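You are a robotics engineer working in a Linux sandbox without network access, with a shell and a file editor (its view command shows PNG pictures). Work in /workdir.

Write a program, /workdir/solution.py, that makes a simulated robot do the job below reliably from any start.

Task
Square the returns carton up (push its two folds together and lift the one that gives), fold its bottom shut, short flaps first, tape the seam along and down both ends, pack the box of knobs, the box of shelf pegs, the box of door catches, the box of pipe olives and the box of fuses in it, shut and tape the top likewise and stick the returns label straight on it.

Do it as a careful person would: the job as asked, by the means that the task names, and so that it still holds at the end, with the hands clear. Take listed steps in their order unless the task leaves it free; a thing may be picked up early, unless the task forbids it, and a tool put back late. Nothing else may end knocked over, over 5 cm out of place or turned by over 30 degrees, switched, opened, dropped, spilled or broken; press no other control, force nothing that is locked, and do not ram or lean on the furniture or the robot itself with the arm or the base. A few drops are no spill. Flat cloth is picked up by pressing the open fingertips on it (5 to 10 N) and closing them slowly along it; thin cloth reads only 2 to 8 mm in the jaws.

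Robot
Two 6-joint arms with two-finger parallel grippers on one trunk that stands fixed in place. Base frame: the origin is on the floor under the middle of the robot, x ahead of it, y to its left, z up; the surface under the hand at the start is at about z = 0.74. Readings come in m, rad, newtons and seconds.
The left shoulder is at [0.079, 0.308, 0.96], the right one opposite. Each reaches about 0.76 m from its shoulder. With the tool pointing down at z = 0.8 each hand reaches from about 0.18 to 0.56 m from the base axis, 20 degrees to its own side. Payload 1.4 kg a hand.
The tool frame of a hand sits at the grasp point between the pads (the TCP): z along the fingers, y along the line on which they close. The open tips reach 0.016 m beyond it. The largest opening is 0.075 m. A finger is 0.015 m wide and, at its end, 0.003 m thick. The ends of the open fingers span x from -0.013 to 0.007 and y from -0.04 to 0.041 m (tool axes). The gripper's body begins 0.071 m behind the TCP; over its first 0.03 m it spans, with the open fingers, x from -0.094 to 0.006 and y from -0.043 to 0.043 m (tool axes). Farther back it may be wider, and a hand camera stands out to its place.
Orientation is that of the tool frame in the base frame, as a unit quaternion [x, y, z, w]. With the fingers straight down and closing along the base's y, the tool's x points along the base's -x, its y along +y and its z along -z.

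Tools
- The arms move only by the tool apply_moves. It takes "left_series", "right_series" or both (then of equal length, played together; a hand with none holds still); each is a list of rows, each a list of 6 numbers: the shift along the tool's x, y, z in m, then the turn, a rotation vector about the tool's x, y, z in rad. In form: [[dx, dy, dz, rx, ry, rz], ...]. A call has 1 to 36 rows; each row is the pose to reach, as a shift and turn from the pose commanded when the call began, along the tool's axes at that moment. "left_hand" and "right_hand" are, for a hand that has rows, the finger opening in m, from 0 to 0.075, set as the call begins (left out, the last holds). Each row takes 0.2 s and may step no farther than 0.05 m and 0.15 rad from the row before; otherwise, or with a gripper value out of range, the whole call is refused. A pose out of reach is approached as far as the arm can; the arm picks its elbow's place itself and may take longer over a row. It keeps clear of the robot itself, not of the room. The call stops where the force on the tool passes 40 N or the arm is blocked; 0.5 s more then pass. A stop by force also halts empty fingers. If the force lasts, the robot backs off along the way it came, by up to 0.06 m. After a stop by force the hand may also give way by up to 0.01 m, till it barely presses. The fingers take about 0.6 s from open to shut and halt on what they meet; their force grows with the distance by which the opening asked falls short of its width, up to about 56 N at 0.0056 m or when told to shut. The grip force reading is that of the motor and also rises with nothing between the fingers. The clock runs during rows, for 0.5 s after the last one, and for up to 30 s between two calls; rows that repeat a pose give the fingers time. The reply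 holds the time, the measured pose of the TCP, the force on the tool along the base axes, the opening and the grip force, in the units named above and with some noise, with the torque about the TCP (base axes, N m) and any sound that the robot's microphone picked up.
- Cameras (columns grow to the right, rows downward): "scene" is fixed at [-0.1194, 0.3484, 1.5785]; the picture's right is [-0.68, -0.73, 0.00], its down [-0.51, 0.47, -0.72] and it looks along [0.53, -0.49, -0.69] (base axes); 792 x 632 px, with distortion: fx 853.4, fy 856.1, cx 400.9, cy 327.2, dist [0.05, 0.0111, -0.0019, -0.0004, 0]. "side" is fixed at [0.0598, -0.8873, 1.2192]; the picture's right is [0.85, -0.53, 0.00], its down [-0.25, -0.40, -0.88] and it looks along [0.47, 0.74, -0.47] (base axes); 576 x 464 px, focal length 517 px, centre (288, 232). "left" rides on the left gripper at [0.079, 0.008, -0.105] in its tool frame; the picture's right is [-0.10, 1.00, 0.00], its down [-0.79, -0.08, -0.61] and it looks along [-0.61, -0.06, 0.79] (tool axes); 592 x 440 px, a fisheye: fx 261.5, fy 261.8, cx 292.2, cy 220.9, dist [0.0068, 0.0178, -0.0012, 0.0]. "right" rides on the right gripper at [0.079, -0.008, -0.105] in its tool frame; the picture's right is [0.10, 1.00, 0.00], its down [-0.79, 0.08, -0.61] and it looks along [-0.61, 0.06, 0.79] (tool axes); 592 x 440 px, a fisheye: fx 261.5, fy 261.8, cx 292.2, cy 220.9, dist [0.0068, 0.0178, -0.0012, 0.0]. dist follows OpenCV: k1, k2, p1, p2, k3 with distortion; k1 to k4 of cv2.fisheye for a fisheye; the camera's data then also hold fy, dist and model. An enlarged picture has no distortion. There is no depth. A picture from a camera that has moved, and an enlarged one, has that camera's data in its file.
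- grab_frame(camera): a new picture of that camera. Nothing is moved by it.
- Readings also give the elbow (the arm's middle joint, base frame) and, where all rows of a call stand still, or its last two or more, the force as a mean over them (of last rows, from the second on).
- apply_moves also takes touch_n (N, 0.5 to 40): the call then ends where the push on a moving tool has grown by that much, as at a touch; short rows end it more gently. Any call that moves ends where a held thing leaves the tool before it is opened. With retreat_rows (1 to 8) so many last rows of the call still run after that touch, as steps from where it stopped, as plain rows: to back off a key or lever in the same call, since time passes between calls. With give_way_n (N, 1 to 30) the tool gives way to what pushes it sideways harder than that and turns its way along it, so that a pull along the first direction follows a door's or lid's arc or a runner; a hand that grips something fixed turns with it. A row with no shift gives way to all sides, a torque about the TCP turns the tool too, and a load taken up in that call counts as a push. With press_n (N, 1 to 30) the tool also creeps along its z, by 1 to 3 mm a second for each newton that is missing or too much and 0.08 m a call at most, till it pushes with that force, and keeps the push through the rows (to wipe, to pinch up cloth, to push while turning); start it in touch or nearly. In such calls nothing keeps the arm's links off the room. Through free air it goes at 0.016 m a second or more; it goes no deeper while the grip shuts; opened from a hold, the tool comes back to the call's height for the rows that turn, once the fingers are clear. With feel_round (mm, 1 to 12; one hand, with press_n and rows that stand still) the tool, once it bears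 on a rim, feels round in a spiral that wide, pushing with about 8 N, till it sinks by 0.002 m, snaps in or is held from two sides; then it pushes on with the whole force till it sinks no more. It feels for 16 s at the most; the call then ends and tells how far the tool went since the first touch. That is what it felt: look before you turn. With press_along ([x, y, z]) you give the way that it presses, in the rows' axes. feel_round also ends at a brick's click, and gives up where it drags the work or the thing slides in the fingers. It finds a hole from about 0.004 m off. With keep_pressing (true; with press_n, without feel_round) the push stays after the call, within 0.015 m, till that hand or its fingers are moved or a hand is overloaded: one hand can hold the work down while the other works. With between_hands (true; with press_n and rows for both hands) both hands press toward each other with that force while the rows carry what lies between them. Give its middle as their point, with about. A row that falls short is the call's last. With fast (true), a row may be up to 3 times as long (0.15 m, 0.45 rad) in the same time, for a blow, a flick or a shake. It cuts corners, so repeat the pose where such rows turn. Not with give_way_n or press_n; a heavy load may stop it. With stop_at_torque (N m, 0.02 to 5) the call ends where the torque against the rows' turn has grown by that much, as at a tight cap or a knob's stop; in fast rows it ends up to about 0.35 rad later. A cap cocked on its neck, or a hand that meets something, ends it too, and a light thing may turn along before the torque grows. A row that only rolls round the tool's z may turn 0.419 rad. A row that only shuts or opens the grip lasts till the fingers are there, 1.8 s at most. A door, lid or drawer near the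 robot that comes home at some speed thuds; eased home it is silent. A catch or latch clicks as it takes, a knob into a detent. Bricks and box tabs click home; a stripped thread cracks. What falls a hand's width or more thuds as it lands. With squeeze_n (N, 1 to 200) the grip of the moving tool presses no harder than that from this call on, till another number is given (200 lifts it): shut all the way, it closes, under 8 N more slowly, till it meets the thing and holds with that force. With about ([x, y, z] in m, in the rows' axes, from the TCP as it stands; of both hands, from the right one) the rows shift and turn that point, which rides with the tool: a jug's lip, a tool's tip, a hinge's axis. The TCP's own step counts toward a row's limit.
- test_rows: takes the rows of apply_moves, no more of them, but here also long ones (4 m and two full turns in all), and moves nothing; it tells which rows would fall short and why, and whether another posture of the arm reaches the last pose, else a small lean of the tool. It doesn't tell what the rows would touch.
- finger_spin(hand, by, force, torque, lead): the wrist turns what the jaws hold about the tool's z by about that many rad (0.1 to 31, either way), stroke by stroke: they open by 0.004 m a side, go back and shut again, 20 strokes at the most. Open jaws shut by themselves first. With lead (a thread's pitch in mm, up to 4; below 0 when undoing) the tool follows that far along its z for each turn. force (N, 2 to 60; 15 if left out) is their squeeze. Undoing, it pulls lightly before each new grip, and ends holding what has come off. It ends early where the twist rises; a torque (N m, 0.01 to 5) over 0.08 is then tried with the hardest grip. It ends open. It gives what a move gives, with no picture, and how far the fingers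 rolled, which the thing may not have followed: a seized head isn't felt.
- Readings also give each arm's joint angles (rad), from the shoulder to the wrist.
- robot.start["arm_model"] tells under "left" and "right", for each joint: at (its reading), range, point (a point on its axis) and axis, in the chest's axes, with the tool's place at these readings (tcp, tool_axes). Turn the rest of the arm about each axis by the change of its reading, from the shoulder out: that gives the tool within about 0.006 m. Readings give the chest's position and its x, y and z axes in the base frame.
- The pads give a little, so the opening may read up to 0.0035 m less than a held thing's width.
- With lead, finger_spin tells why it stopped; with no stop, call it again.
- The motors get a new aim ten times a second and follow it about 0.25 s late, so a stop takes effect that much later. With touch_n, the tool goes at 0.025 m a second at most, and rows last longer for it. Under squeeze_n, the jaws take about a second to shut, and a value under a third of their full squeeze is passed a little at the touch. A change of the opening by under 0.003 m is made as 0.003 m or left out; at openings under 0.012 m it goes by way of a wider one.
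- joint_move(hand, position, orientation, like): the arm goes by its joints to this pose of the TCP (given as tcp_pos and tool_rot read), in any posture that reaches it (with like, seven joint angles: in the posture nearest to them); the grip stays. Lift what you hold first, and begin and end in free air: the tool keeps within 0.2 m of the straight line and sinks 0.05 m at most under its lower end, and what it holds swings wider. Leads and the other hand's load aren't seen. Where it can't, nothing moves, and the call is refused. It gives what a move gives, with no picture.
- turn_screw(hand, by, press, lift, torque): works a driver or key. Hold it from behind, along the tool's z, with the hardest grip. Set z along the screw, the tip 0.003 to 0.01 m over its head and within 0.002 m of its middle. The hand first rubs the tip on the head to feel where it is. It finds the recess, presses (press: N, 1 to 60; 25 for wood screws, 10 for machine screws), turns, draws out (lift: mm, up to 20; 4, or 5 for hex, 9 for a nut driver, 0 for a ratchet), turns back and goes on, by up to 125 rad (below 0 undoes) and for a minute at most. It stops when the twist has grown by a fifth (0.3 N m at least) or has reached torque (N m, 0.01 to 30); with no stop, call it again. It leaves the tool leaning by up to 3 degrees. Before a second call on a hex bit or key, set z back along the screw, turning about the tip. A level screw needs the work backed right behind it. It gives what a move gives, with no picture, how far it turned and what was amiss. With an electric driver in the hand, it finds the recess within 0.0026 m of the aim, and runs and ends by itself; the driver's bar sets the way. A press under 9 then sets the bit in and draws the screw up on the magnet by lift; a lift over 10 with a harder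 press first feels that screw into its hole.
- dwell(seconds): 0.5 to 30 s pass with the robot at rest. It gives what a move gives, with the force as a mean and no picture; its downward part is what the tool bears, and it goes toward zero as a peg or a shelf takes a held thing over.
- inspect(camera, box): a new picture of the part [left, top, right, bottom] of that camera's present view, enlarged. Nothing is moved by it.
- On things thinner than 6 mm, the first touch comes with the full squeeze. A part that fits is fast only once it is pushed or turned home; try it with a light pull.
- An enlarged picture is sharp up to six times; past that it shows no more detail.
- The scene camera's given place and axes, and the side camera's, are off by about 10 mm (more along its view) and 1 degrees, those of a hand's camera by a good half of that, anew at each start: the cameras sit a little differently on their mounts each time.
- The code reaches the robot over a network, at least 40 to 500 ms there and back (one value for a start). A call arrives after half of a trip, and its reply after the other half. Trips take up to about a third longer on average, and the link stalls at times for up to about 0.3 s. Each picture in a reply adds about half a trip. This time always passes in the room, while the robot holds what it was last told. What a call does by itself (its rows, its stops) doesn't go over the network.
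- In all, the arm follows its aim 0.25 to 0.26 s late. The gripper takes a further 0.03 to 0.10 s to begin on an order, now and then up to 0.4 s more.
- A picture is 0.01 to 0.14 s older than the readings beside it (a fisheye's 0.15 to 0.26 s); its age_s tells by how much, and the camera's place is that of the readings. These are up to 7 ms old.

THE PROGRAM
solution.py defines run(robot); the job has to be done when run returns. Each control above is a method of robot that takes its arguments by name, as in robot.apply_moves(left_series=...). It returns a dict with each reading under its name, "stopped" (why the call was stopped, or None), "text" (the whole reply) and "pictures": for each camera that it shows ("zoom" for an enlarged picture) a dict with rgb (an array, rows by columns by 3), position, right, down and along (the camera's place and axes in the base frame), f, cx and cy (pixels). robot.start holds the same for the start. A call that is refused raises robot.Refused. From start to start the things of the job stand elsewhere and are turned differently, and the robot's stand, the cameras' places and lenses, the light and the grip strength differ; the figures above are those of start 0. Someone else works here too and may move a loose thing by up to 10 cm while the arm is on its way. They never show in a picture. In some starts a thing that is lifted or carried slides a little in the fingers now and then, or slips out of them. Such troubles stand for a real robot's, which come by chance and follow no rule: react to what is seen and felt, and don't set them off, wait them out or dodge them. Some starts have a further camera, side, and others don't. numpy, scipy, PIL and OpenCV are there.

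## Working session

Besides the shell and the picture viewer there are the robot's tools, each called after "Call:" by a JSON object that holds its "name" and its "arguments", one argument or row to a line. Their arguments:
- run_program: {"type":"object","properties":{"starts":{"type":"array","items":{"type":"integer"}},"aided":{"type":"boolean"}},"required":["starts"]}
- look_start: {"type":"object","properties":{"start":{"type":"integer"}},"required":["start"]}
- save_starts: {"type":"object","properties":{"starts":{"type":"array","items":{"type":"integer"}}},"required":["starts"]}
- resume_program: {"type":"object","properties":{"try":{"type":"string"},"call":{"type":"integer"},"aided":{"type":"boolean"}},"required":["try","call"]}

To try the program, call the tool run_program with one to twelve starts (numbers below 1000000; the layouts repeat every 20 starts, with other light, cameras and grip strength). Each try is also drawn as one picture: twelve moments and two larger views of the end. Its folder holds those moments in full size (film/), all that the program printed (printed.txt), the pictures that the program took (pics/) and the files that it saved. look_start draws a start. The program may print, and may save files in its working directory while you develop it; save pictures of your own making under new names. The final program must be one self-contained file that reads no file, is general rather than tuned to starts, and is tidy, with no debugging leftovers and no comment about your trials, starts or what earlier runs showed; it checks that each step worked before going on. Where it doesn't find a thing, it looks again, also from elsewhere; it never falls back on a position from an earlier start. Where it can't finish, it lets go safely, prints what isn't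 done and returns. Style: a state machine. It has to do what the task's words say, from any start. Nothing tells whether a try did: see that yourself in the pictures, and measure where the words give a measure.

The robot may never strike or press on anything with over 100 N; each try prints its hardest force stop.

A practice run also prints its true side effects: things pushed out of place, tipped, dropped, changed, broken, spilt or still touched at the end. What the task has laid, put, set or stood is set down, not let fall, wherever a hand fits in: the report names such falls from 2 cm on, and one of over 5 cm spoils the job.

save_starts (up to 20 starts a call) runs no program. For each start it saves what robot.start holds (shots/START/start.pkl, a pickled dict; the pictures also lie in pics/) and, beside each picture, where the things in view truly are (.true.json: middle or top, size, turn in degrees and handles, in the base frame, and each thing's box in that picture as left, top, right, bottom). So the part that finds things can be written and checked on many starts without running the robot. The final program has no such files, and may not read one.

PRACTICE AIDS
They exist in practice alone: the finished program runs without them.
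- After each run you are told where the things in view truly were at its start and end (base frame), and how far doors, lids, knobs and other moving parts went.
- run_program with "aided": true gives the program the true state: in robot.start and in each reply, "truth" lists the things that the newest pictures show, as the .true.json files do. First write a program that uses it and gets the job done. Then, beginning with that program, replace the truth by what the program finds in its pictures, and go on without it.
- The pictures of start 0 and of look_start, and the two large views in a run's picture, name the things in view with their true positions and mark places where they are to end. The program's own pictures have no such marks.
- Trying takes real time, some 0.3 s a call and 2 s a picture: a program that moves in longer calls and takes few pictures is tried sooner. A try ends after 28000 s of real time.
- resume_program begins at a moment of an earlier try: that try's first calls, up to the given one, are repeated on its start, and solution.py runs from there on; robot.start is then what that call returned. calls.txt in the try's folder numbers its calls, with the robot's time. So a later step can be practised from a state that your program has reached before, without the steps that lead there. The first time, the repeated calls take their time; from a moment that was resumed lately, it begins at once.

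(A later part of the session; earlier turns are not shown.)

```bash
cd /workdir && cat src/j_carton.py
```

```text
# ----------------------------------------------------------------------------
# Making up the carton: squaring it, standing it on end, folding its flaps and turning it over.
# ----------------------------------------------------------------------------
BOTTOM_SITES = (0.39, 0.47), (-0.15, -0.1), (-57, -49)
TOP_SITES = (0.448, 0.48), (-0.155, -0.145), (-54, -45)
FOLD_PUSH, HARD_PUSH = 13, 27


def standing_carton(site):
    """The open tube on its flaps, at a place on the table."""
    return Carton(site).grounded()


def open_carton(site):
    """The carton with its bottom shut, at a place on the table."""
    return Carton(site).folded(range(4), SHUT).upended().placed(site).grounded()


def hull(T):
    """One block round a carton with its flaps straight."""
    return block(T, LENGTH + 0.03, WIDTH + 0.01, 2 * (HINGE[1] + FLAP))


def fold_fingers(carton, angle, shift, left_lean, left_out, right_out, place, force=0.0, steep=None, off=0.0):
    """Both closed hands at the folds of a lying carton whose corners stand at some angles (degrees).
    Gives for each hand its poses and its push."""
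    u = heading(yaw_of(axis(carton.T, 0)))
    v = np.cross(Z, u)
    foot = origin(carton.wall(3)) * (1, 1, 0) + (TABLE + BOARD) * Z + times(shift, u) + times(place, v)
    left_fold = foot - LENGTH / 2 * u
    right_fold = foot + LENGTH / 2 * u + WIDTH * (times(np.cos(rad(angle)), u) + times(np.sin(rad(angle)), Z))

    def leaning(lean, out):
        return axes(times(np.sin(rad(lean)), u) + times(out, v) - times(np.cos(rad(lean)), Z), x=-v)

    R = leaning(np.interp(angle, (2, 20, 45, 90, 120), (0, 7, 15, 32, 38)), right_out)
    deep = np.interp(angle, (2, 14, 45, 100), (0.007, 0.012, 0.02, 0.028))
    right = tip_at(right_fold - times(0.003 + 0.2 * deep + off, R[..., 1]) + times(deep, R[..., 2]), R)
    R = leaning(left_lean + (45 - left_lean) * np.interp(angle, (14, 100), (0, 1)), left_out)
    left = tip_at(left_fold - times(0.004 + off, u) + times(np.interp(angle, (45, 70), (0, 0.009)), Z), R)
    down = rad(np.interp(angle, (0, 60, 105), (0, 24.6, 69)) if steep is None else steep)
    push = times(force, -times(np.cos(down), u) - times(np.sin(down), Z))
    stay = (times(np.minimum(-dot(push, u) * np.interp(angle, (20, 45), (0.8, 1)), 17), u)
            - times(np.interp(angle, (24, 60), (14, 0)) * np.minimum(np.divide(force, 8), 1), Z))
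    return {"left": (left, stay), "right": (right, push)}


def flap_pinch(slant, face, place, back=0.0):
    """The tool on a flap's edge, in the flap's frame: slanted in its plane, at a place along it."""
    z = vec(np.sin(slant), 0, -np.cos(slant))
    return pose(vec(place, 0, FLAP - 0.012) - times(back, z), axes(z, y=times(face, Y)))


def flap_pinches(side, slants):
    half = (WIDTH, LENGTH)[side % 2] / 2 - 0.02
    slant, face, share = choices(rad(slants), (1, -1), (0, -0.5, 0.5, 1))
    place = np.where(share == 1, -np.sign(slant), share) * half
    return flap_pinch(slant, face, place), (0.002 * np.abs(slant) + 0.03 * np.abs(place))[:, 0]


def apart(carton, side):
    """A carton's blocks but for one upper flap, and that flap."""
    blocks = carton.blocks()
    flap = blocks.pop(3 * side + 1)
    return blocks, [flap]


def flap_tips(carton, side, angles):
    """Where a fingertip bears on the outside of a flap."""
    return at(carton.flap(side, rad(angles)), (0, -0.004, 0.066))


class Folding(Boxing):
    def choose_site(self, ideal, behind):
        """A place for the carton near the ideal ones (a table of x, y and heading), with some room behind."""
        (front, _), _ = self.table
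        xs, ys, yaws = ideal
        x, y, yaw = choices(xs[0] + np.arange(-0.03, 0.1, 0.005), ys[0] + np.arange(-0.07, 0.07, 0.005), np.arange(-66, -40, 3))
        sites = lying(x, y, TABLE, rad(yaw))
        foot = at(sites, vec(*choices((-1, 1), (-1, 1)), 0)[:, 0] * (LENGTH / 2, WIDTH / 2, 0))
        swing = at(sites, ground((-0.13, 0.13), (-0.1, behind), 0.05, 0.02).reshape(-1, 3))
        fixed = off_blocks(swing, self.blocks((*FIXTURES, "carton", *BOXES))).min(1)
        cost = (np.abs(x - xs[0]) + 0.7 * np.abs(y - np.interp(x, xs, ys)) + 0.002 * np.abs(yaw - np.interp(x, xs, yaws)))[:, 0]
        cost += 5 * np.maximum(front - 0.03 - foot[..., 0].min(1), 0) + 5 * np.maximum(0.015 - fixed, 0)
        site = sites[np.argmin(cost), 0]
        note("site", origin(site).round(3), deg(yaw_of(axis(site, 0))).round(), cost.min().round(3))  # DEV
        return site

    def keep_out(self):
        """Where no box may lie while the carton is squared, stood up and turned over."""
        wall = level(self.carton.wall(3) @ pose(R=rot(X, -SHUT)), TABLE)
        way = between(wall @ pose((0.03, 0.03, 0)), self.bottom_site, np.linspace(0.3, 1, 4))
        return [block(wall @ pose((-LENGTH / 2 - 0.02, 0, 0)), 0.05, 0.07, 0.2), *(block(T, 0.26, 0.19, 0.2) for T in way),
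                block(wall @ pose((LENGTH / 2 + WIDTH + 0.03, -0.05, 0)), 0.1, 0.25, 0.2),
                block(self.bottom_site @ pose((0, 0.02, 0)), 0.28, 0.25, 0.2), block(self.top_site, 0.29, 0.23, 0.2),
                block(self.bottom_site @ pose((0.15, 0, 0)), 0.2, 0.2, 0.2)]

    def plan_squaring(self):
        """How far the carton is shifted, how the fingers lean, and where along the folds they bear."""
        carton, others = self.carton, self.blocks((*FIXTURES, "carton"))
        u = axis(carton.T, 0)
        shifts = np.arange(0, 0.13, 0.02)
        bent = Carton(carton.T, rad(140))
        bent = bent.placed(shifted(bent.T, origin(carton.wall(3)) - origin(bent.wall(3))))
        P = np.concatenate([at(T, vec(*choices(*[np.linspace(-1, 1, 9)] * 2), 0)[:, 0, [0, 2, 1]] * half)
                            for T, half in bent.blocks()[6:9]])
        room = off_blocks(P + times(shifts, u)[:, None], others).min(1)
        shift = shifts[np.argmax(np.minimum(room, 0.02) - 0.01 * np.abs(shifts - 0.02))]
        left_lean, left_out, right_out, place = choices((15, 23, 31, 39), (0.1, 0.3, 0.5), (0.1, 0.25, 0.4, 0.55), (0, -0.025, 0.025))
        angle = np.array([2, 21, 45, 70, 105, 137])
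        fingers = fold_fingers(carton, angle, shift * np.interp(angle, (70, 105), (0, 1)), left_lean, left_out, right_out,
                               place, vec(FOLD_PUSH, HARD_PUSH - 2, 7, 5.5, 5.5, 6))
        before = fold_fingers(carton, angle[:1], 0, left_lean, left_out, right_out, place, off=0.014)
        scores = []
        for hand, (poses, push) in fingers.items():
            count = len(angle) - (hand == "left")
            poses, push = chained(raised(before[hand][0], 0.04), poses[:, :count]), np.insert(push[:count], 0, 0, 0)
            scores.append(self.rate(hand, poses, but=("table", "carton"), gripped=self.room["table"],
                                    wrench=np.hstack([push, 0 * push])))
        score = np.minimum(np.min(scores, 0), 0.012) - (0.0004 * (left_lean - 15) + 0.004 * (left_out + right_out) + 0.08 * np.abs(place))[:, 0]
        k = best(score + 0.01, "square the carton")
        note("  squaring", shift, left_lean[k], left_out[k], right_out[k], place[k], scores[0][k].round(3), scores[1][k].round(3))  # DEV
        return shift, [v[k, 0] for v in (left_lean, left_out, right_out, place)]

    def open_out(self):
        """Pushes the flat carton's folds together, lifts the right one, and bends the corners well past square."""
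        shift, style = self.plan_squaring()

        def fingers(angle, force=0.0, hands=HANDS, **more):
            angle = np.atleast_1d(angle).astype(float)
            moved = shift * (1 if "steep" in more else np.interp(angle, (70, 105), (0, 1)))
            found = fold_fingers(carton, angle, moved, *style, force, **more)
            return {hand: Path(*found[hand]) for hand in hands}

        def follow(angles):
            self.move(fingers(angles, np.minimum(FOLD_PUSH, 5 / np.sin(rad(np.minimum(angles, 65))))), speed=0.05, turn=0.4)
            for hand in HANDS:
                if norm(self.off_course(hand)) > 0.06:
                    raise Trouble(f"the {hand} finger has lost its fold")

        def span():
            return norm(at(self.arms["left"].now, TIP) - at(self.arms["right"].now, TIP))

        carton = self.carton
        start = max(deg(carton.corner), 2)
        self.travel({hand: raised(path.poses[0], 0.05) for hand, path in fingers(start, off=0.014).items()}, dict.fromkeys(HANDS, 0))
        self.confirm_carton()
        carton = self.carton
        self.move({hand: raised(path.poses, vec(0.03, 0.005)) for hand, path in fingers(start, off=0.014).items()})
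        self.settle(*HANDS)
        self.move({hand: raised(path.poses, -0.002) for hand, path in fingers(start, off=0.01).items()}, speed=0.05)
        self.move(fingers(start, 3), speed=0.05)
        flat = span()
        for most in (HARD_PUSH, HARD_PUSH + 3, HARD_PUSH + 6) if start < 10 else ():
            follow(np.linspace(2, 12, 5))
            self.move(fingers(vec(15, 18, 21, 24, 27), vec(18, most - 4, most, most - 5, 12)), speed=0.15, brief=True)
            follow(np.linspace(30, 42, 5))
            note("  span", round(flat, 4), round(span(), 4))  # DEV
            if span() < flat - 0.008:
                break
        else:
            if start < 10:
                raise Trouble("neither fold gives")
        follow(np.linspace(max(start, 45 * (start < 10)), 105, 20))
        left, u = self.arms["left"].now, axis(carton.T, 0)
        self.move({"left": chained(shifted(left, 0.02 * (Z - u)), shifted(left, 0.14 * Z - 0.1 * u))})
        self.overbend(lambda angles, force: fingers(angles, force, ["right"], steep=75), 105, 137)
        return shifted(carton.wall(3), shift * u)

    def overbend(self, finger, start, most):
        self.move(finger(np.arange(start, most + 1, 4), 6), speed=0.05, hold=10)
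        angles = np.arange(most, 84, -4)
        self.move(finger(angles, np.interp(angles, (90, most), (0, 6))), speed=0.06)
        self.move({"right": shifted(self.arms["right"].goal, 0.05 * Z + 0.03 * axis(self.carton.T, 0))})

    def bend_further(self):
        """Bends a tube that has sprung back too far past square once more."""
        carton, (_, style) = self.carton, self.plan_squaring()
        start = deg(carton.corner)

        def finger(angles, force, off=0.0):
            return {"right": Path(*fold_fingers(carton, np.atleast_1d(angles), 0, *style, force, 75, off)["right"])}

        self.approach("right", hovering(finger(start, 0, 0.012)["right"].poses, 0.05), 0)
        self.move(finger(start, 0, 0.012))
        self.overbend(finger, start, 141)
        return carton.wall(3)

    def lying_tube(self, wall, corner):
        tube = Carton(self.carton.T, corner)
        return tube.placed(shifted(tube.T, origin(wall) - origin(tube.wall(3))))

    def shapes(self):
        carton = self.carton
        if self.state <= State.SQUARE:
            return [carton, *(self.lying_tube(carton.wall(3), rad(corner)) for corner in (2, 16, 32, 50, 68, 85))]
        rolls = (0, 1, 2, -1) if self.state is State.TURN else (0, 1) if self.state < State.BOTTOM_TAPE else ()
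        return [carton, *(carton.placed(level(carton.T, TABLE) @ pose(R=rot(X, k * SHUT))).grounded() for k in rolls)]

    def square(self):
        wall = self.open_out() if self.carton.corner < rad(45) else self.bend_further()
        self.eyes.expect(self.lying_tube(wall, rad(85)), carton_doubt(0.012, 0.06, 0.08))
        self.stand_back()
        self.watch()
        if self.carton.corner < rad(78):
            raise Trouble("the carton isn't square")

    def tipping(self, tilt, low, high):
        """The lying tube's poses as it is tipped onto its far end by some angles (degrees) and carried to the site."""
        edge = vec(0, -WIDTH / 2 - BOARD, -HINGE[1] - FLAP)
        start = lying(*at(self.carton.T, edge)[:2], TABLE, yaw_of(axis(self.carton.T, 0)))
        s = np.clip((tilt - low) / (high - low), 0, 1)
        foot = raised(between(start, self.site @ pose(edge * Y), s), np.interp(s, (0, 0.2, 0.8, 1), (0, 0.015, 0.015, 0)))
        return foot @ pose(R=rot(X, rad(90 - tilt))) @ pose(-edge)

    def standing(self, grip, tilt, low, high):
        """The tool's poses on the uppermost flap as the tube is tipped. It turns only from low to high."""
        flap = inv(self.carton.T) @ self.carton.flap(1, self.carton.flaps[1, 1])
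        turned, placed = (self.tipping(t, low, high) @ flap @ grip for t in (np.clip(tilt, low, high), tilt))
        return pose(origin(placed), turned[..., :3, :3])

    def plan_standing(self):
        grips, cost = flap_pinches(1, np.arange(-60, 61, 10))
        plans = []
        for hand, low, high in [(hand, low, high) for hand in HANDS for low in (15, 28, 38) for high in (70, 80)]:
            room = 1
            for tilt in (0, low, (low + high) / 2, high, 90):
                poses = self.standing(grips, np.array([tilt], float), low, high)
                solid, flap = apart(self.carton.placed(self.tipping(tilt, low, high)), 1)
                poses = chained(backed(poses, 0.04), poses) if tilt in (0, 90) else poses
                room = np.minimum(room, self.rate(hand, poses, 0.04, ["carton"], solid, gripped=flap))
            score = np.minimum(room, 0.015) - 1.5 * cost + 0.0001 * (high - low) - 0.005 * (low > 30) + self.whim(len(cost))
            plans.append((score.max(), hand, grips[np.argmax(score), 0], low, high))
        return plans[best(np.array([plan[0] for plan in plans]) + 0.006, "stand the carton up")][1:]

    def stand(self):
        """Stands the tube on its top flaps, by its uppermost bottom flap. That is pinched for the middle part
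        of the way; before and after, it lies loosely between the fingers."""
        hand, grip, low, high = self.plan_standing()
        note("  stand", hand, low, high, origin(grip).round(3), axis(grip, 2).round(2))  # DEV

        def poses(*tilts):
            return self.standing(grip, np.hstack(tilts).astype(float), low, high)

        tilts = np.linspace(0, 90, 7)
        self.approach(hand, chained(backed(poses(0), 0.045), poses(tilts)), 0.06,
                      sweep=[hull(T) for T in self.tipping(tilts, low, high)])
        self.confirm_carton()
        self.move({hand: chained(backed(poses(0), 0.03), poses(0))}, speed=0.08)
        self.move({hand: poses(3)}, speed=0.03, grip={hand: 0.022 if low < 30 else 0.03})
        self.move({hand: poses(np.linspace(3, low, 6))}, speed=0.06, grip={hand: 0}, squeeze_n=10)
        self.pinch(hand)
        self.arms[hand].take(CARTON_WEIGHT, at(inv(poses(low)[0]), origin(self.tipping(low, low, high))))
        self.move({hand: poses(np.linspace(low, high, 11)[1:-1])}, turn=0.5)
        self.arms[hand].let_go()
        self.move({hand: poses(high)}, speed=0.04)
        self.move({hand: poses(np.linspace(high, 90, 6))}, speed=0.06, grip={hand: 0.024})
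        self.move({hand: backed(poses(90), 0.045)}, speed=0.06, grip={hand: 0.06})
        upright = Carton(self.tipping(90, low, high), self.carton.corner)
        self.eyes.expect(upright, carton_doubt(0.012, 0.08, 0.06, dict.fromkeys(LONG, 0.1)))
        self.stand_back()
        self.watch()
        if not self.on_end():
            raise Trouble("the carton hasn't stayed on end")

    def on_end(self):
        return axis(self.carton.T, 2)[2] > 0.9

    def pinch(self, hand):
        self.grip({hand: 0}, squeeze_n=40)
        if not 0.0009 < self.arms[hand].width < 0.008:
            raise Trouble(f"the {hand} hand has missed the flap")

    def plan_pinch(self, side, cartons, why):
        """The hand and the grip that can follow a flap through some states of the carton."""
        grips, cost = flap_pinches(side, np.arange(-90, 91, 10))
        plans = []
        for hand in HANDS:
            room = 1
            for carton in cartons:
                poses = carton.flap(side, carton.flaps[1, side]) @ grips
                solid, flap = apart(carton, side)
                poses, width = (chained(backed(poses, 0.045), poses), 0.04) if carton is cartons[0] else (poses, 0)
                room = np.minimum(room, self.rate(hand, poses, width, ["carton"], solid + self.load(), gripped=flap))
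            score = np.minimum(room, 0.015) - cost
            plans.append((score.max() + 0.006, hand, grips[np.argmax(score), 0]))
        plan = max(plans, key=lambda plan: plan[0])
        note("  pinch", why, side, plan[1], round(plan[0], 4), origin(plan[2]).round(3), axis(plan[2], 2).round(2))  # DEV
        return plan

    def take_flap(self, hand, side, grip, later, sweep=()):
        """Pinches a flap, with the other arm clear of the poses that are to follow."""
        def pinching():
            return self.carton.flap(side, self.carton.flaps[1, side]) @ grip

        self.approach(hand, chained(backed(pinching(), 0.045), later), 0.05, sweep=sweep)
        self.confirm_carton()
        self.move({hand: chained(backed(pinching(), 0.03), pinching())}, speed=0.08)
        self.pinch(hand)

    def centre(self):
        """Draws the carton to the site by a long flap, unless it is there."""
        def at_site(share=1.0):
            return self.carton.placed(between(self.carton.T, raised(self.site, origin(self.carton.T)[2] - TABLE), share))

        for _ in range(3):
            distance, angle = gap(self.carton.T, at_site().T)
            if max(distance, 0.15 * angle) < (0.016 if self.tries[self.state] else 0.028) or self.least(LONG) > 70:
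                return
            plans = [(*self.plan_pinch(side, [self.carton, at_site(0.5), at_site()], "centre"), side) for side in LONG]
            _, hand, grip, side = plans[best(np.array([plan[0] for plan in plans]), "draw the carton into place")]
            self.take_flap(hand, side, grip, at_site().flap(side, self.carton.flaps[1, side]) @ grip, at_site().blocks())
            way = np.array([at_site(s).flap(side, self.carton.flaps[1, side]) @ grip for s in np.linspace(0, 1, 6)])
            self.move({hand: way}, speed=0.06, turn=0.4, hold=1)
            self.move({hand: backed(way[-1], 0.045)}, speed=0.06, grip={hand: 0.05})
            self.eyes.expect(at_site(), carton_doubt(0.01, 0.06, 0.04, {side: 0.1}))
            self.watch()

    def crease(self, side):
        """Pinches a flap and turns it in, so that its crease gives."""
        start = self.carton.flaps[1, side]
        for angle in rad([[45], [58, 45]][side % 2]):
            score, hand, grip = self.plan_pinch(side, [self.carton.folded([side], a) for a in np.linspace(start, angle, 3)], "crease")
            if score > 0.004:
                break
        best(np.array([score]), "fold a flap")
        rest, (down, twist) = 0.43 * angle, [(4, 0.3), (5, 0.45)][side % 2]
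        self.take_flap(hand, side, grip, self.carton.flap(side, np.linspace(start, angle, 3)) @ grip)
        hinge = axis(self.carton.hinge(side), 0)
        poses = self.carton.flap(side, np.linspace(self.carton.flaps[1, side], angle, 12)[1:]) @ grip
        self.move({hand: Path(poses, -down * Z, NOWHERE, -twist * hinge)}, speed=0.05, turn=0.45, hold=3)
        loose = self.carton.flap(side, rest) @ grip
        self.move({hand: loose}, speed=0.06, grip={hand: 0.05})
        self.move({hand: backed(loose, 0.045)})
        self.eyes.expect(self.carton.folded([side], rest), carton_doubt(0.008, 0.06, 0.05, {side: 0.15}))
        self.watch()

    def plan_push(self, sides, angles):
        """For each hand, the tool axes with which its fingertip can push its flap through some angles."""
        carton, found = self.carton, {}
        R = aimed(*choices(rad(np.arange(-180, 180, 20)), rad(np.arange(10, 61, 10)), rad(np.arange(-180, 180, 30))))
        for hand, side in sides.items():
            poses = tip_at(flap_tips(carton, side, angles), R)
            room = self.rate(hand, backed(poses[:, :1], 0.05))
            for i, angle in enumerate(angles):
                bent = carton.folded(sides.values(), rad(angle + 8)).blocks()
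                room = np.minimum(room, self.rate(hand, poses[:, i:i + 1], but=["carton"], touched=bent + self.load()))
            score = np.minimum(room, 0.015) + 0.004 * np.minimum(R[:, 0, :, 2] @ axis(carton.wall(side), 1), 0.5)
            keep = np.argsort(-score)[:120:2]
            arm = self.arms[hand]
            found[hand] = R[keep, 0], score[keep], arm.balls(arm.linkage.inverse(poses[keep])[0], 0)
        (left, left_score, (P, radii)), (right, right_score, other) = found["left"], found["right"]
        room = np.array([off_balls(middles, radii, *other).min(-1) for middles in P])
        score = np.minimum(np.minimum.outer(left_score, right_score), room - 0.006) + 0.2 * np.add.outer(left_score, right_score)
        i, j = np.unravel_index(np.argmax(score), score.shape)
        return score[i, j], {"left": left[i], "right": right[j]}

    def push_pair(self, pair, most, rest):
        """Pushes two opposite flaps in together, to some angle (degrees), and lets them spring back."""
        start = deg(min(self.carton.flaps[1, side] for side in pair)) - 12
        sides = dict(zip(HANDS, sorted(pair, key=lambda side: -origin(self.carton.wall(side))[1])))
        score, R = self.plan_push(sides, np.linspace(start, min(most, 135), 4))
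        best(np.array([score + 0.004]), "push two flaps in")

        def fingers(angles, force=0.0):
            return {hand: Path(tip_at(flap_tips(self.carton, side, angles), R[hand]),
                               times(force, axis(self.carton.flap(side, rad(angles)), 1))) for hand, side in sides.items()}

        def reached():
            tips = [at(inv(self.carton.hinge(side)) @ self.arms[hand].now, TIP) for hand, side in sides.items()]
            note("    tips", [(round(deg(math.atan2(y, z)) + 3.5), round(math.hypot(y, z), 3)) for _, y, z in tips])  # DEV
            return min(deg(math.atan2(y, z)) for _, y, z in tips) + 3.5

        self.travel({hand: backed(path.poses[0], 0.045) for hand, path in fingers(vec(start)).items()}, dict.fromkeys(HANDS, 0))
        self.confirm_carton()
        self.move(fingers(vec(start)))
        aim, angle, force = start, start, 4.0
        for _ in range(12):
            before, angle = angle, reached()
            if angle > most - 4 or (aim == most and most - 9 < angle < before + 2):
                break
            force = np.clip(force + 10 * rad(aim - angle - 4), 3, 10)
            angles = np.linspace(max(angle, aim - 10), min(most, angle + 30), 7)[1:]
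            self.move(fingers(angles, force), speed=0.09)
            aim = angles[-1]
        self.move(fingers(vec(aim), force), hold=6)
        reached()  # DEV
        back = np.linspace(aim, rest - 25, 12)
        self.move(fingers(back, np.interp(back, (rest, aim), (0, 2))))
        self.move({hand: hovering(self.arms[hand].goal, 0.05) for hand in HANDS}, speed=0.15)
        self.eyes.expect(self.carton.folded(pair, rad(rest)), carton_doubt(0.008, 0.06, 0.05, dict.fromkeys(pair, 0.1)))
        self.stand_back()
        self.watch()

    def least(self, pair):
        return deg(min(self.carton.flaps[1, side] for side in pair))

    def fold_short(self):
        """Folds the short flaps so far past shut that they stay level."""
        self.centre()
        for side in SHORT:
            if self.least([side]) < 12:
                self.crease(side)
        for most in (152, 162):
            if self.least(SHORT) < 84:
                self.push_pair(SHORT, most, 0.59 * most)
        if self.least(SHORT) < 80:
            raise Trouble("the short flaps don't stay down")

    def fold_long(self):
        """Folds the long flaps so far that one hand can hold both down."""
        self.centre()
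        for side in LONG:
            if self.least([side]) < 12:
                self.crease(side)
        if self.least(LONG) < 44:
            self.push_pair(LONG, 92, 52)
        if self.least(LONG) < 40:
            raise Trouble("the long flaps don't stay folded")

    def turn_over(self):
        """Lifts the carton between two fingertips that lie toward its open end and to one side, so that it
        swings round, carries it to the site and rolls it down onto its taped bottom."""
        def lifting():
            pivot = self.carton.T @ pose((0, 0.033 * way, 0.032))
            height = origin(pivot)[2]
            return level(pivot, height) @ pose(vec(0, way * vec(0, 0.015, 0.035, 0.05), vec(0, 0.37, 0.66, 1) * (TABLE + 0.173 - height)))

        way = -1 if axis(self.carton.T, 2) @ axis(self.top_site, 1) > 0.5 else 1
        up, arc = lifting(), rad([0, -15, -30, -15, 0, 14, 28, 42, 54])
        radius = np.append(0.152, np.full(len(arc) - 1, 0.14))
        down = self.top_site @ pose(vec(0, way * (radius * np.sin(arc) - 0.087) + 0.03 * (way > 0), radius * np.cos(arc)))
        over = between(up[-1], level(down[0], origin(up[-1])[2]), vec(0.5, 1))
        home = self.top_site @ pose((0, 0.033 * way, 0.082))
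        R = aimed(*choices(rad(np.arange(-180, 180, 15)), rad(np.arange(20, 81, 10)), rad(np.arange(-180, 180, 30))))

        def fingers(hand, R, lines, force=0.0, off=0.0):
            out = axis(lines, 0) * (1 if hand == "right" else -1)
            return tip_at(origin(lines) + out * (LENGTH / 2 + BOARD - 0.001 + off), R), -force * out + 0.55 * (force > 2) * Z

        chosen = {}
        for hand in HANDS:
            room = self.rate(hand, fingers(hand, R, chained(up[0], home), off=0.03)[0], but=["carton"])
            for line in (up[:1], up[-1:], over[-1:], down[2:3], down[-1:]):
                poses, push = fingers(hand, R, line, 9)
                room = np.minimum(room, self.rate(hand, poses, but=["carton"], touched=[block(line[0], LENGTH + BOARD, 0.3, 0.3)],
                                                  wrench=np.hstack([push, 0 * push])))
            score = np.minimum(room, 0.012) + 0.01 * R[:, 0, :, 2] @ unit(push[0])
            chosen[hand] = R[best(np.where(room > 0, score, -1), "turn the carton over"), 0]

        def both(lines, force=0.0, off=0.0):
            return {hand: Path(*fingers(hand, chosen[hand], lines.reshape(-1, 4, 4), force, off)) for hand in HANDS}

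        self.travel({hand: path.poses[0] for hand, path in both(up[0], off=0.03).items()}, dict.fromkeys(HANDS, 0))
        self.confirm_carton()
        up = lifting()
        self.move(both(up[0], off=0.01))
        self.settle(*HANDS)
        self.move(both(up[0]), speed=0.05)
        self.move(both(up[0], 9), speed=0.05)
        self.move(both(up[1:], 9), speed=0.04, hold=4)
        self.move(both(over, 9), speed=0.06)
        self.move(both(chained(down, home), 9), speed=0.045)
        self.move(both(home, off=0.03), speed=0.06)
        upright = self.carton.placed(self.top_site).grounded()
        self.eyes.expect(upright, carton_doubt(0.012, 0.06, 0.01, dict.fromkeys(range(4), 0.07)))
        self.stand_back()
        self.watch()
```

```bash
cd /workdir && cat mock.py; cat rv.py; grep -n "^def \|^class \|^[A-Z_, ]* = " src/a_geom.py src/e_sight.py | cut -c1-170
```

```text
"""Planning dry run with fake vision: python3 mock.py START... (uses src/)"""
import sys,os,glob,time,traceback
sys.path.insert(0,'/workdir')
import devlib as D
exec(''.join(open(f).read() for f in sorted(glob.glob('/workdir/src/*.py'))))
LEFT=[.33,.23,.31,.33,.28,.32,.27,.39,.29,.37,.32,.42,.22,.37,.28,.32,.32,.40,.33,.32]
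class Refused(Exception): pass
class Robot:
    Refused=Refused
    def __init__(s,i): s.start=D.start(i);s._n=1;s.t=0;s.pics=0
    def dwell(s,seconds): s.t+=seconds
    def apply_moves(s,**k):
        n=max(len(k.get(h+'_series',[])) for h in HANDS);assert 0<n<=36;s._n+=1;s.t+=0.2*n+0.8
        for h in HANDS:
            if h+'_hand' in k:
                w=k[h+'_hand'];assert 0<=w<=0.075;s.job.arms[h].width=w if w>0 else s.job.between
        return {'stopped':None,'time_s':s.t}
class Mock(Job):
    between=0.0004
    def read(s,r):
        s.reply=r
        for a in s.arms.values():
            a.readings=(a.meant+a.linkage.give*a.sent)/(1+a.linkage.give)
            spare=np.minimum(a.meant-JOINT_LOW,JOINT_HIGH-a.meant).min()
            if spare<0.0: note('!!! limit',a.hand,a.meant.round(2))
        s.heard+=['snap']
        return r
    def move(s,paths,*a,**k):
        for h,p in paths.items():
            P=p.poses if isinstance(p,Path) else np.reshape(p,(-1,4,4));m=s.arms[h].linkage.inverse(P)[1].min()
            if m<0.0: note('!!! REACH',h,round(m,2),traceback.extract_stack()[-2].name,traceback.extract_stack()[-2].lineno)
        return Job.move(s,paths,*a,**k)
    def trace(s,*a): pass
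    def show(s,*a): pass
    def checkpoint(s):
        note(f'=== {s.state.name} t={s.robot.t:.0f} calls {s.robot._n} pics {s.robot.pics} cpu {time.time()-s.t0:.0f}');return s.state.name in STOP
    def survey(s):
        T=D.truth(s.i);c=T['returns carton'];R=rot(Z,rad(c['yaw']))@rot(X,SHUT)
        s.eyes.expect(Carton(pose(vec(*c['centre'][:2],0.7436)+R@heading(FLAT)*0.085,R),FLAT),np.zeros(15))
        g=GUNS[s.i];front=g['table'][0][0];left=LEFT[s.i]
        s.table=(front,0.9),(left-1.18,left)
        s.room['card']=g['card'] or [block(lying(front+0.45,-0.38,TABLE,0)@pose(R=rot(Y,rad(12)))@pose((0.1,0,0.16)),0.2,0.46,0.36)]
        for n in BOXES:
            t=T['box of '+n];s.enter(n,Box(n).placed(lying(*t['centre'],rad(t['yaw']))))
        t=T['returns label'];s.enter(LABEL,Label().placed(lying(*t['centre'],rad(t['yaw']+90))))
        s.enter(GUN,Gun().placed(g['gun']));s.gun_home=g['gun'];s.robot.t+=45;s.robot.pics+=18
    def watch(s,hands=HANDS,shapes=None): s.robot.pics+=3
    def confirm(s,n,h): s.robot.pics+=3;return True
    def grasp(s,hand,name,grip,*a):
        s.between=np.abs(axis(grip,1))@(2*s.things[name].bounds()[0][1]);Job.grasp(s,hand,name,grip,*a);s.between=0.0004
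    def pinch(s,h): s.between=0.003;Job.pinch(s,h);s.between=0.0004
    def check_packed(s,n): s.look_inside.__func__ and s.face('right',corners(s.things[n].placed(s.carton.T@s.packed[n]).blocks())[1::2],Z,0.97);s.robot.pics+=1
    def gauge_gun(s): s.robot.pics+=3
    def check_tape(s):
        for h,p,n in(('right',vec(0,0,LID),Z),('right',vec(END,0,0.03),X),('left',vec(-END,0,0.03),-X)): s.face(h,at(s.carton.T,p)[None],along(s.carton.T,n),0.7)
        return True
    def check_label(s,side): pass
    def recover(s):
        tb=traceback.extract_tb(sys.exc_info()[2]);print(' > '.join(f.name for f in tb[1:]));pickle.dump(plain(s),open('fail.pkl','wb'))
        s.tries[s.state]=99
GUNS=pickle.load(open('/workdir/tmp/guns.pkl','rb'))
TRIES=4
def main():
    STOP=os.environ.get('STOP','').split()
    for i in map(int,sys.argv[1:]):
        os.makedirs(f'/workdir/tmp/mock/{i}',exist_ok=True);os.chdir(f'/workdir/tmp/mock/{i}');os.system('rm -f trace.txt')
        r=Robot(i);j=Mock(r);r.job=j;j.i=i;j.t0=time.time();print(i,end=' ')
        try: j.run()
        except Exception: print(traceback.format_exc()[-600:])
        sys.stdout.flush()

def plot(j,extra=(),S=520):
    im=np.full((int(.75*S),int(1.0*S),3),255,np.uint8)
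    def px(P): return np.stack([(0.45-P[...,1])*S,(0.85-P[...,0])*S],-1).round().astype(np.int32)
    def poly(b,c,fill=False):
        h=cv2.convexHull(px(corners([b])))
        cv2.fillConvexPoly(im,h,c) if fill else cv2.polylines(im,[h],True,c,1,cv2.LINE_AA)
    (f,_),(r,l)=j.table;poly(block(pose(((f+.9)/2,(r+l)/2,0)),.9-f,l-r,1),(225,240,250),True)
    for h in HANDS: cv2.circle(im,tuple(px(SHOULDER[h]).tolist()),int(.48*S),(170,170,170),1)
    col={'knobs':(160,0,130),'shelf pegs':(0,150,0),'door catches':(0,120,255),'pipe olives':(220,80,0),'fuses':(0,200,220)}
    for n,B in j.room.items():
        if n in FIXTURES: continue
        for b in B: poly(b,col.get(n,(80,80,80)),n in col)
    for b,c in extra: poly(b,c)
    cv2.putText(im,str(j.i),(5,20),0,.7,(0,0,0),2);return im
if __name__=='__main__': main()
"""review helpers: from rv import *; job,views,fit=see('051',5,'0036')"""
import sys,os,glob,pickle
sys.path.insert(0,'/workdir')
exec(''.join(open(f).read() for f in sorted(glob.glob('/workdir/src/*.py'))))
def note(*a): print(*a)
class R0:
    Refused=Exception
def rundir(run,start): return glob.glob(f'/workdir/runs/{run}*_start{start}')[0]
def see(run,start,call,k=0):
    f=sorted(glob.glob(f'{rundir(run,start)}/see/{int(call):04d}_*.pkl'))[k]
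    d=pickle.load(open(f,'rb'));job=revive(d['job'],R0());views=unplain(d['views'])
    for v,im in zip(views,d['images']):
        v.rgb=cv2.imdecode(im,1);v.tone=np.log(cv2.GaussianBlur(v.rgb.astype(np.float32),(0,0),0.7)+8)@TONES
    return job,views,unplain(d['fit'])
def cp(run,start,call): return revive(pickle.load(open(glob.glob(f'{rundir(run,start)}/cp_{int(call):04d}_*')[0],'rb'))['job'],R0())
def tile(ims,cols,w=520,out='/workdir/tmp/a.png'):
    ims=[cv2.resize(i,(w,int(w*ims[0].shape[0]/ims[0].shape[1])),interpolation=cv2.INTER_AREA if i.shape[1]>w else cv2.INTER_CUBIC) for i in ims]
    ims+=[0*ims[0]]*(-len(ims)%cols)
    cv2.imwrite(out,np.vstack([np.hstack(ims[i:i+cols]) for i in range(0,len(ims),cols)])[:,:,::-1])
def mark(im,uv,c=(0,255,0),s=1,o=(0,0),r=2):
    for p in np.reshape(uv,(-1,2)): cv2.circle(im,tuple((((p-o+0.5)*s-0.5)*16).astype(int).tolist()),int(16*r),c,-1,cv2.LINE_AA,4)
def pic(run,start,call):
    d=rundir(run,start);calls=[int(l.split()[0]) for l in open(d+'/calls.txt') if 'grab_frame' in l or 'inspect' in l]
    fs=sorted(glob.glob(d+'/pics/*.png'),key=lambda f:int(os.path.basename(f).split('_')[0]))[-len(calls):]
    return cv2.imread(fs[calls.index(call)])[:,:,::-1].copy()
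src/a_geom.py:15:class Trouble(Exception):
src/a_geom.py:19:def note(*a):  # DEV
src/a_geom.py:27:X, Y, Z = np.eye(3)
src/a_geom.py:28:NOWHERE = np.zeros(3)
src/a_geom.py:33:def vec(*a):
src/a_geom.py:37:def times(s, v):
src/a_geom.py:42:def norm(v):
src/a_geom.py:46:def unit(v):
src/a_geom.py:50:def dot(a, b):
src/a_geom.py:54:def wrap(a, period=2 * math.pi):
src/a_geom.py:58:def heading(yaw):
src/a_geom.py:62:def yaw_of(v):
src/a_geom.py:66:def choices(*options):
src/a_geom.py:71:def rot(axis, angle=1.0):
src/a_geom.py:77:def rotvec(R):
src/a_geom.py:81:def columns(*vectors):
src/a_geom.py:85:def pose(p=NOWHERE, R=np.eye(3)):
src/a_geom.py:87:    T = np.zeros(np.broadcast_shapes(p.shape[:-1], R.shape[:-2]) + (4, 4))
src/a_geom.py:92:def origin(T):
src/a_geom.py:96:def axis(T, i):
src/a_geom.py:100:def along(T, v):
src/a_geom.py:105:def at(T, p):
src/a_geom.py:110:def all_at(T, P):
src/a_geom.py:115:def inv(T):
src/a_geom.py:116:    R = np.swapaxes(T[..., :3, :3], -1, -2)
src/a_geom.py:120:def lying(x, y, z, yaw):
src/a_geom.py:124:def level(T, z):
src/a_geom.py:129:def shifted(T, d):
src/a_geom.py:133:def raised(T, height):
src/a_geom.py:137:def backed(T, by):
src/a_geom.py:142:def nudged(T, by):
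src/a_geom.py:147:def between(A, B, s):
src/a_geom.py:152:def gap(A, B):
src/a_geom.py:158:def chained(*poses):
src/a_geom.py:165:def axes(z, x=None, y=None):
src/a_geom.py:172:def aimed(yaw, lean, roll=0.0):
src/a_geom.py:181:HANDS = ("left", "right")
src/a_geom.py:182:OTHER = {"left": "right", "right": "left"}
src/a_geom.py:183:SHOULDER = {"left": vec(0.06, 0.3, 0.96), "right": vec(0.06, -0.3, 0.96)}
src/a_geom.py:184:SHOULDER_OUT, UPPER_ARM, FOREARM, FOREARM_BEND, WRIST_LINK = 0.02, 0.264, 0.2522, 0.2401, 0.074
src/a_geom.py:185:WRIST_TO_TCP = vec(0.044, 0, 0.1663)
src/a_geom.py:186:JOINT_LOW = vec(-2.58, -1.535, 0.34, -1.535, -1.42, -2.059)
src/a_geom.py:187:JOINT_HIGH = vec(2.58, 2.059, 3.054, 1.535, 1.42, 2.059)
src/a_geom.py:188:STIFFNESS = vec(80, 80, 80, 10, 10, 10)
src/a_geom.py:189:FRICTION_LAG = vec(4, 10, 10, 7, 7, 5) / 1000
src/a_geom.py:190:OPEN = 0.075
src/a_geom.py:191:TIP = vec(0, 0, 0.016)
src/a_geom.py:192:HAND_CAMERA = pose((0.079, 0, -0.105), axes(vec(-0.61, 0, 0.79), x=Y))
src/a_geom.py:194:HAND_BALLS = np.array([(-0.044, 0, -0.166, 0.036), (-0.044, 0, -0.128, 0.034), (-0.044, 0, -0.092, 0.036),
src/a_geom.py:197:FINGER_BALLS = np.repeat([(-0.052, 0.01, -0.056, 0.018), (-0.032, 0.008, -0.036, 0.014), (-0.01, 0.01, -0.052, 0.016),
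src/a_geom.py:200:FOREARM_BALLS = np.array([(0.027, y, 0.051, 0.05) for y in (-0.035, 0.035)]
src/a_geom.py:202:FORE, BODY, CAMERA, FINGERS, TIPS = (slice(*s) for s in ((6, 13), (15, 25), (18, 21), (25, 37), (31, 37)))
src/a_geom.py:203:NO_BALLS = np.zeros((0, 4))
src/a_geom.py:206:def own_weight(Q):
src/a_geom.py:215:class Linkage:
src/a_geom.py:230:        B = self.base[:3, :3]
src/a_geom.py:245:        R = columns(x, np.cross(z, x), z)
src/a_geom.py:261:        T = inv(self.base) @ T
src/a_geom.py:272:        Q = vec(yaw, upper, bend + FOREARM_BEND, pitch - upper - bend - FOREARM_BEND,
src/a_geom.py:274:        Q = Q - self.sag(Q - self.sag(Q - self.offset))
src/a_geom.py:298:AS_READ = {hand: Linkage(hand) for hand in HANDS}
src/a_geom.py:301:def tip_at(p, R):
src/e_sight.py:6:TONES = np.array([[1 / 3, 1, 0.5], [1 / 3, -1, 0.5], [1 / 3, 0, -1]], np.float32)
src/e_sight.py:7:EDGES = [(a, b, sa, sb) for a, b in ((0, 1), (1, 2), (0, 2)) for sa in (-1, 1) for sb in (-1, 1)]
src/e_sight.py:10:def screened(eye, P, blocks, slack=0.003):
src/e_sight.py:22:def behind(eye, P, middles, radii):
src/e_sight.py:29:class View:
src/e_sight.py:35:        R = np.column_stack([picture[key] for key in ("right", "down", "along")])
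src/e_sight.py:96:def rim(half, eye, step):
src/e_sight.py:102:def contour(half, eye, step, seamless):
src/e_sight.py:118:class Outline:
src/e_sight.py:129:        T = np.array([T for T, _ in blocks])[part]
src/e_sight.py:130:        P = at(T, local)
src/e_sight.py:171:def evidence(met):
src/e_sight.py:176:def consensus(J, place, weight, blur, mean, cov, starts):
src/e_sight.py:201:class Fit:
src/e_sight.py:219:                J = np.zeros((len(outline.uv), len(cov)))
src/e_sight.py:234:def search(views, thing, reach, turns, count=5):
```

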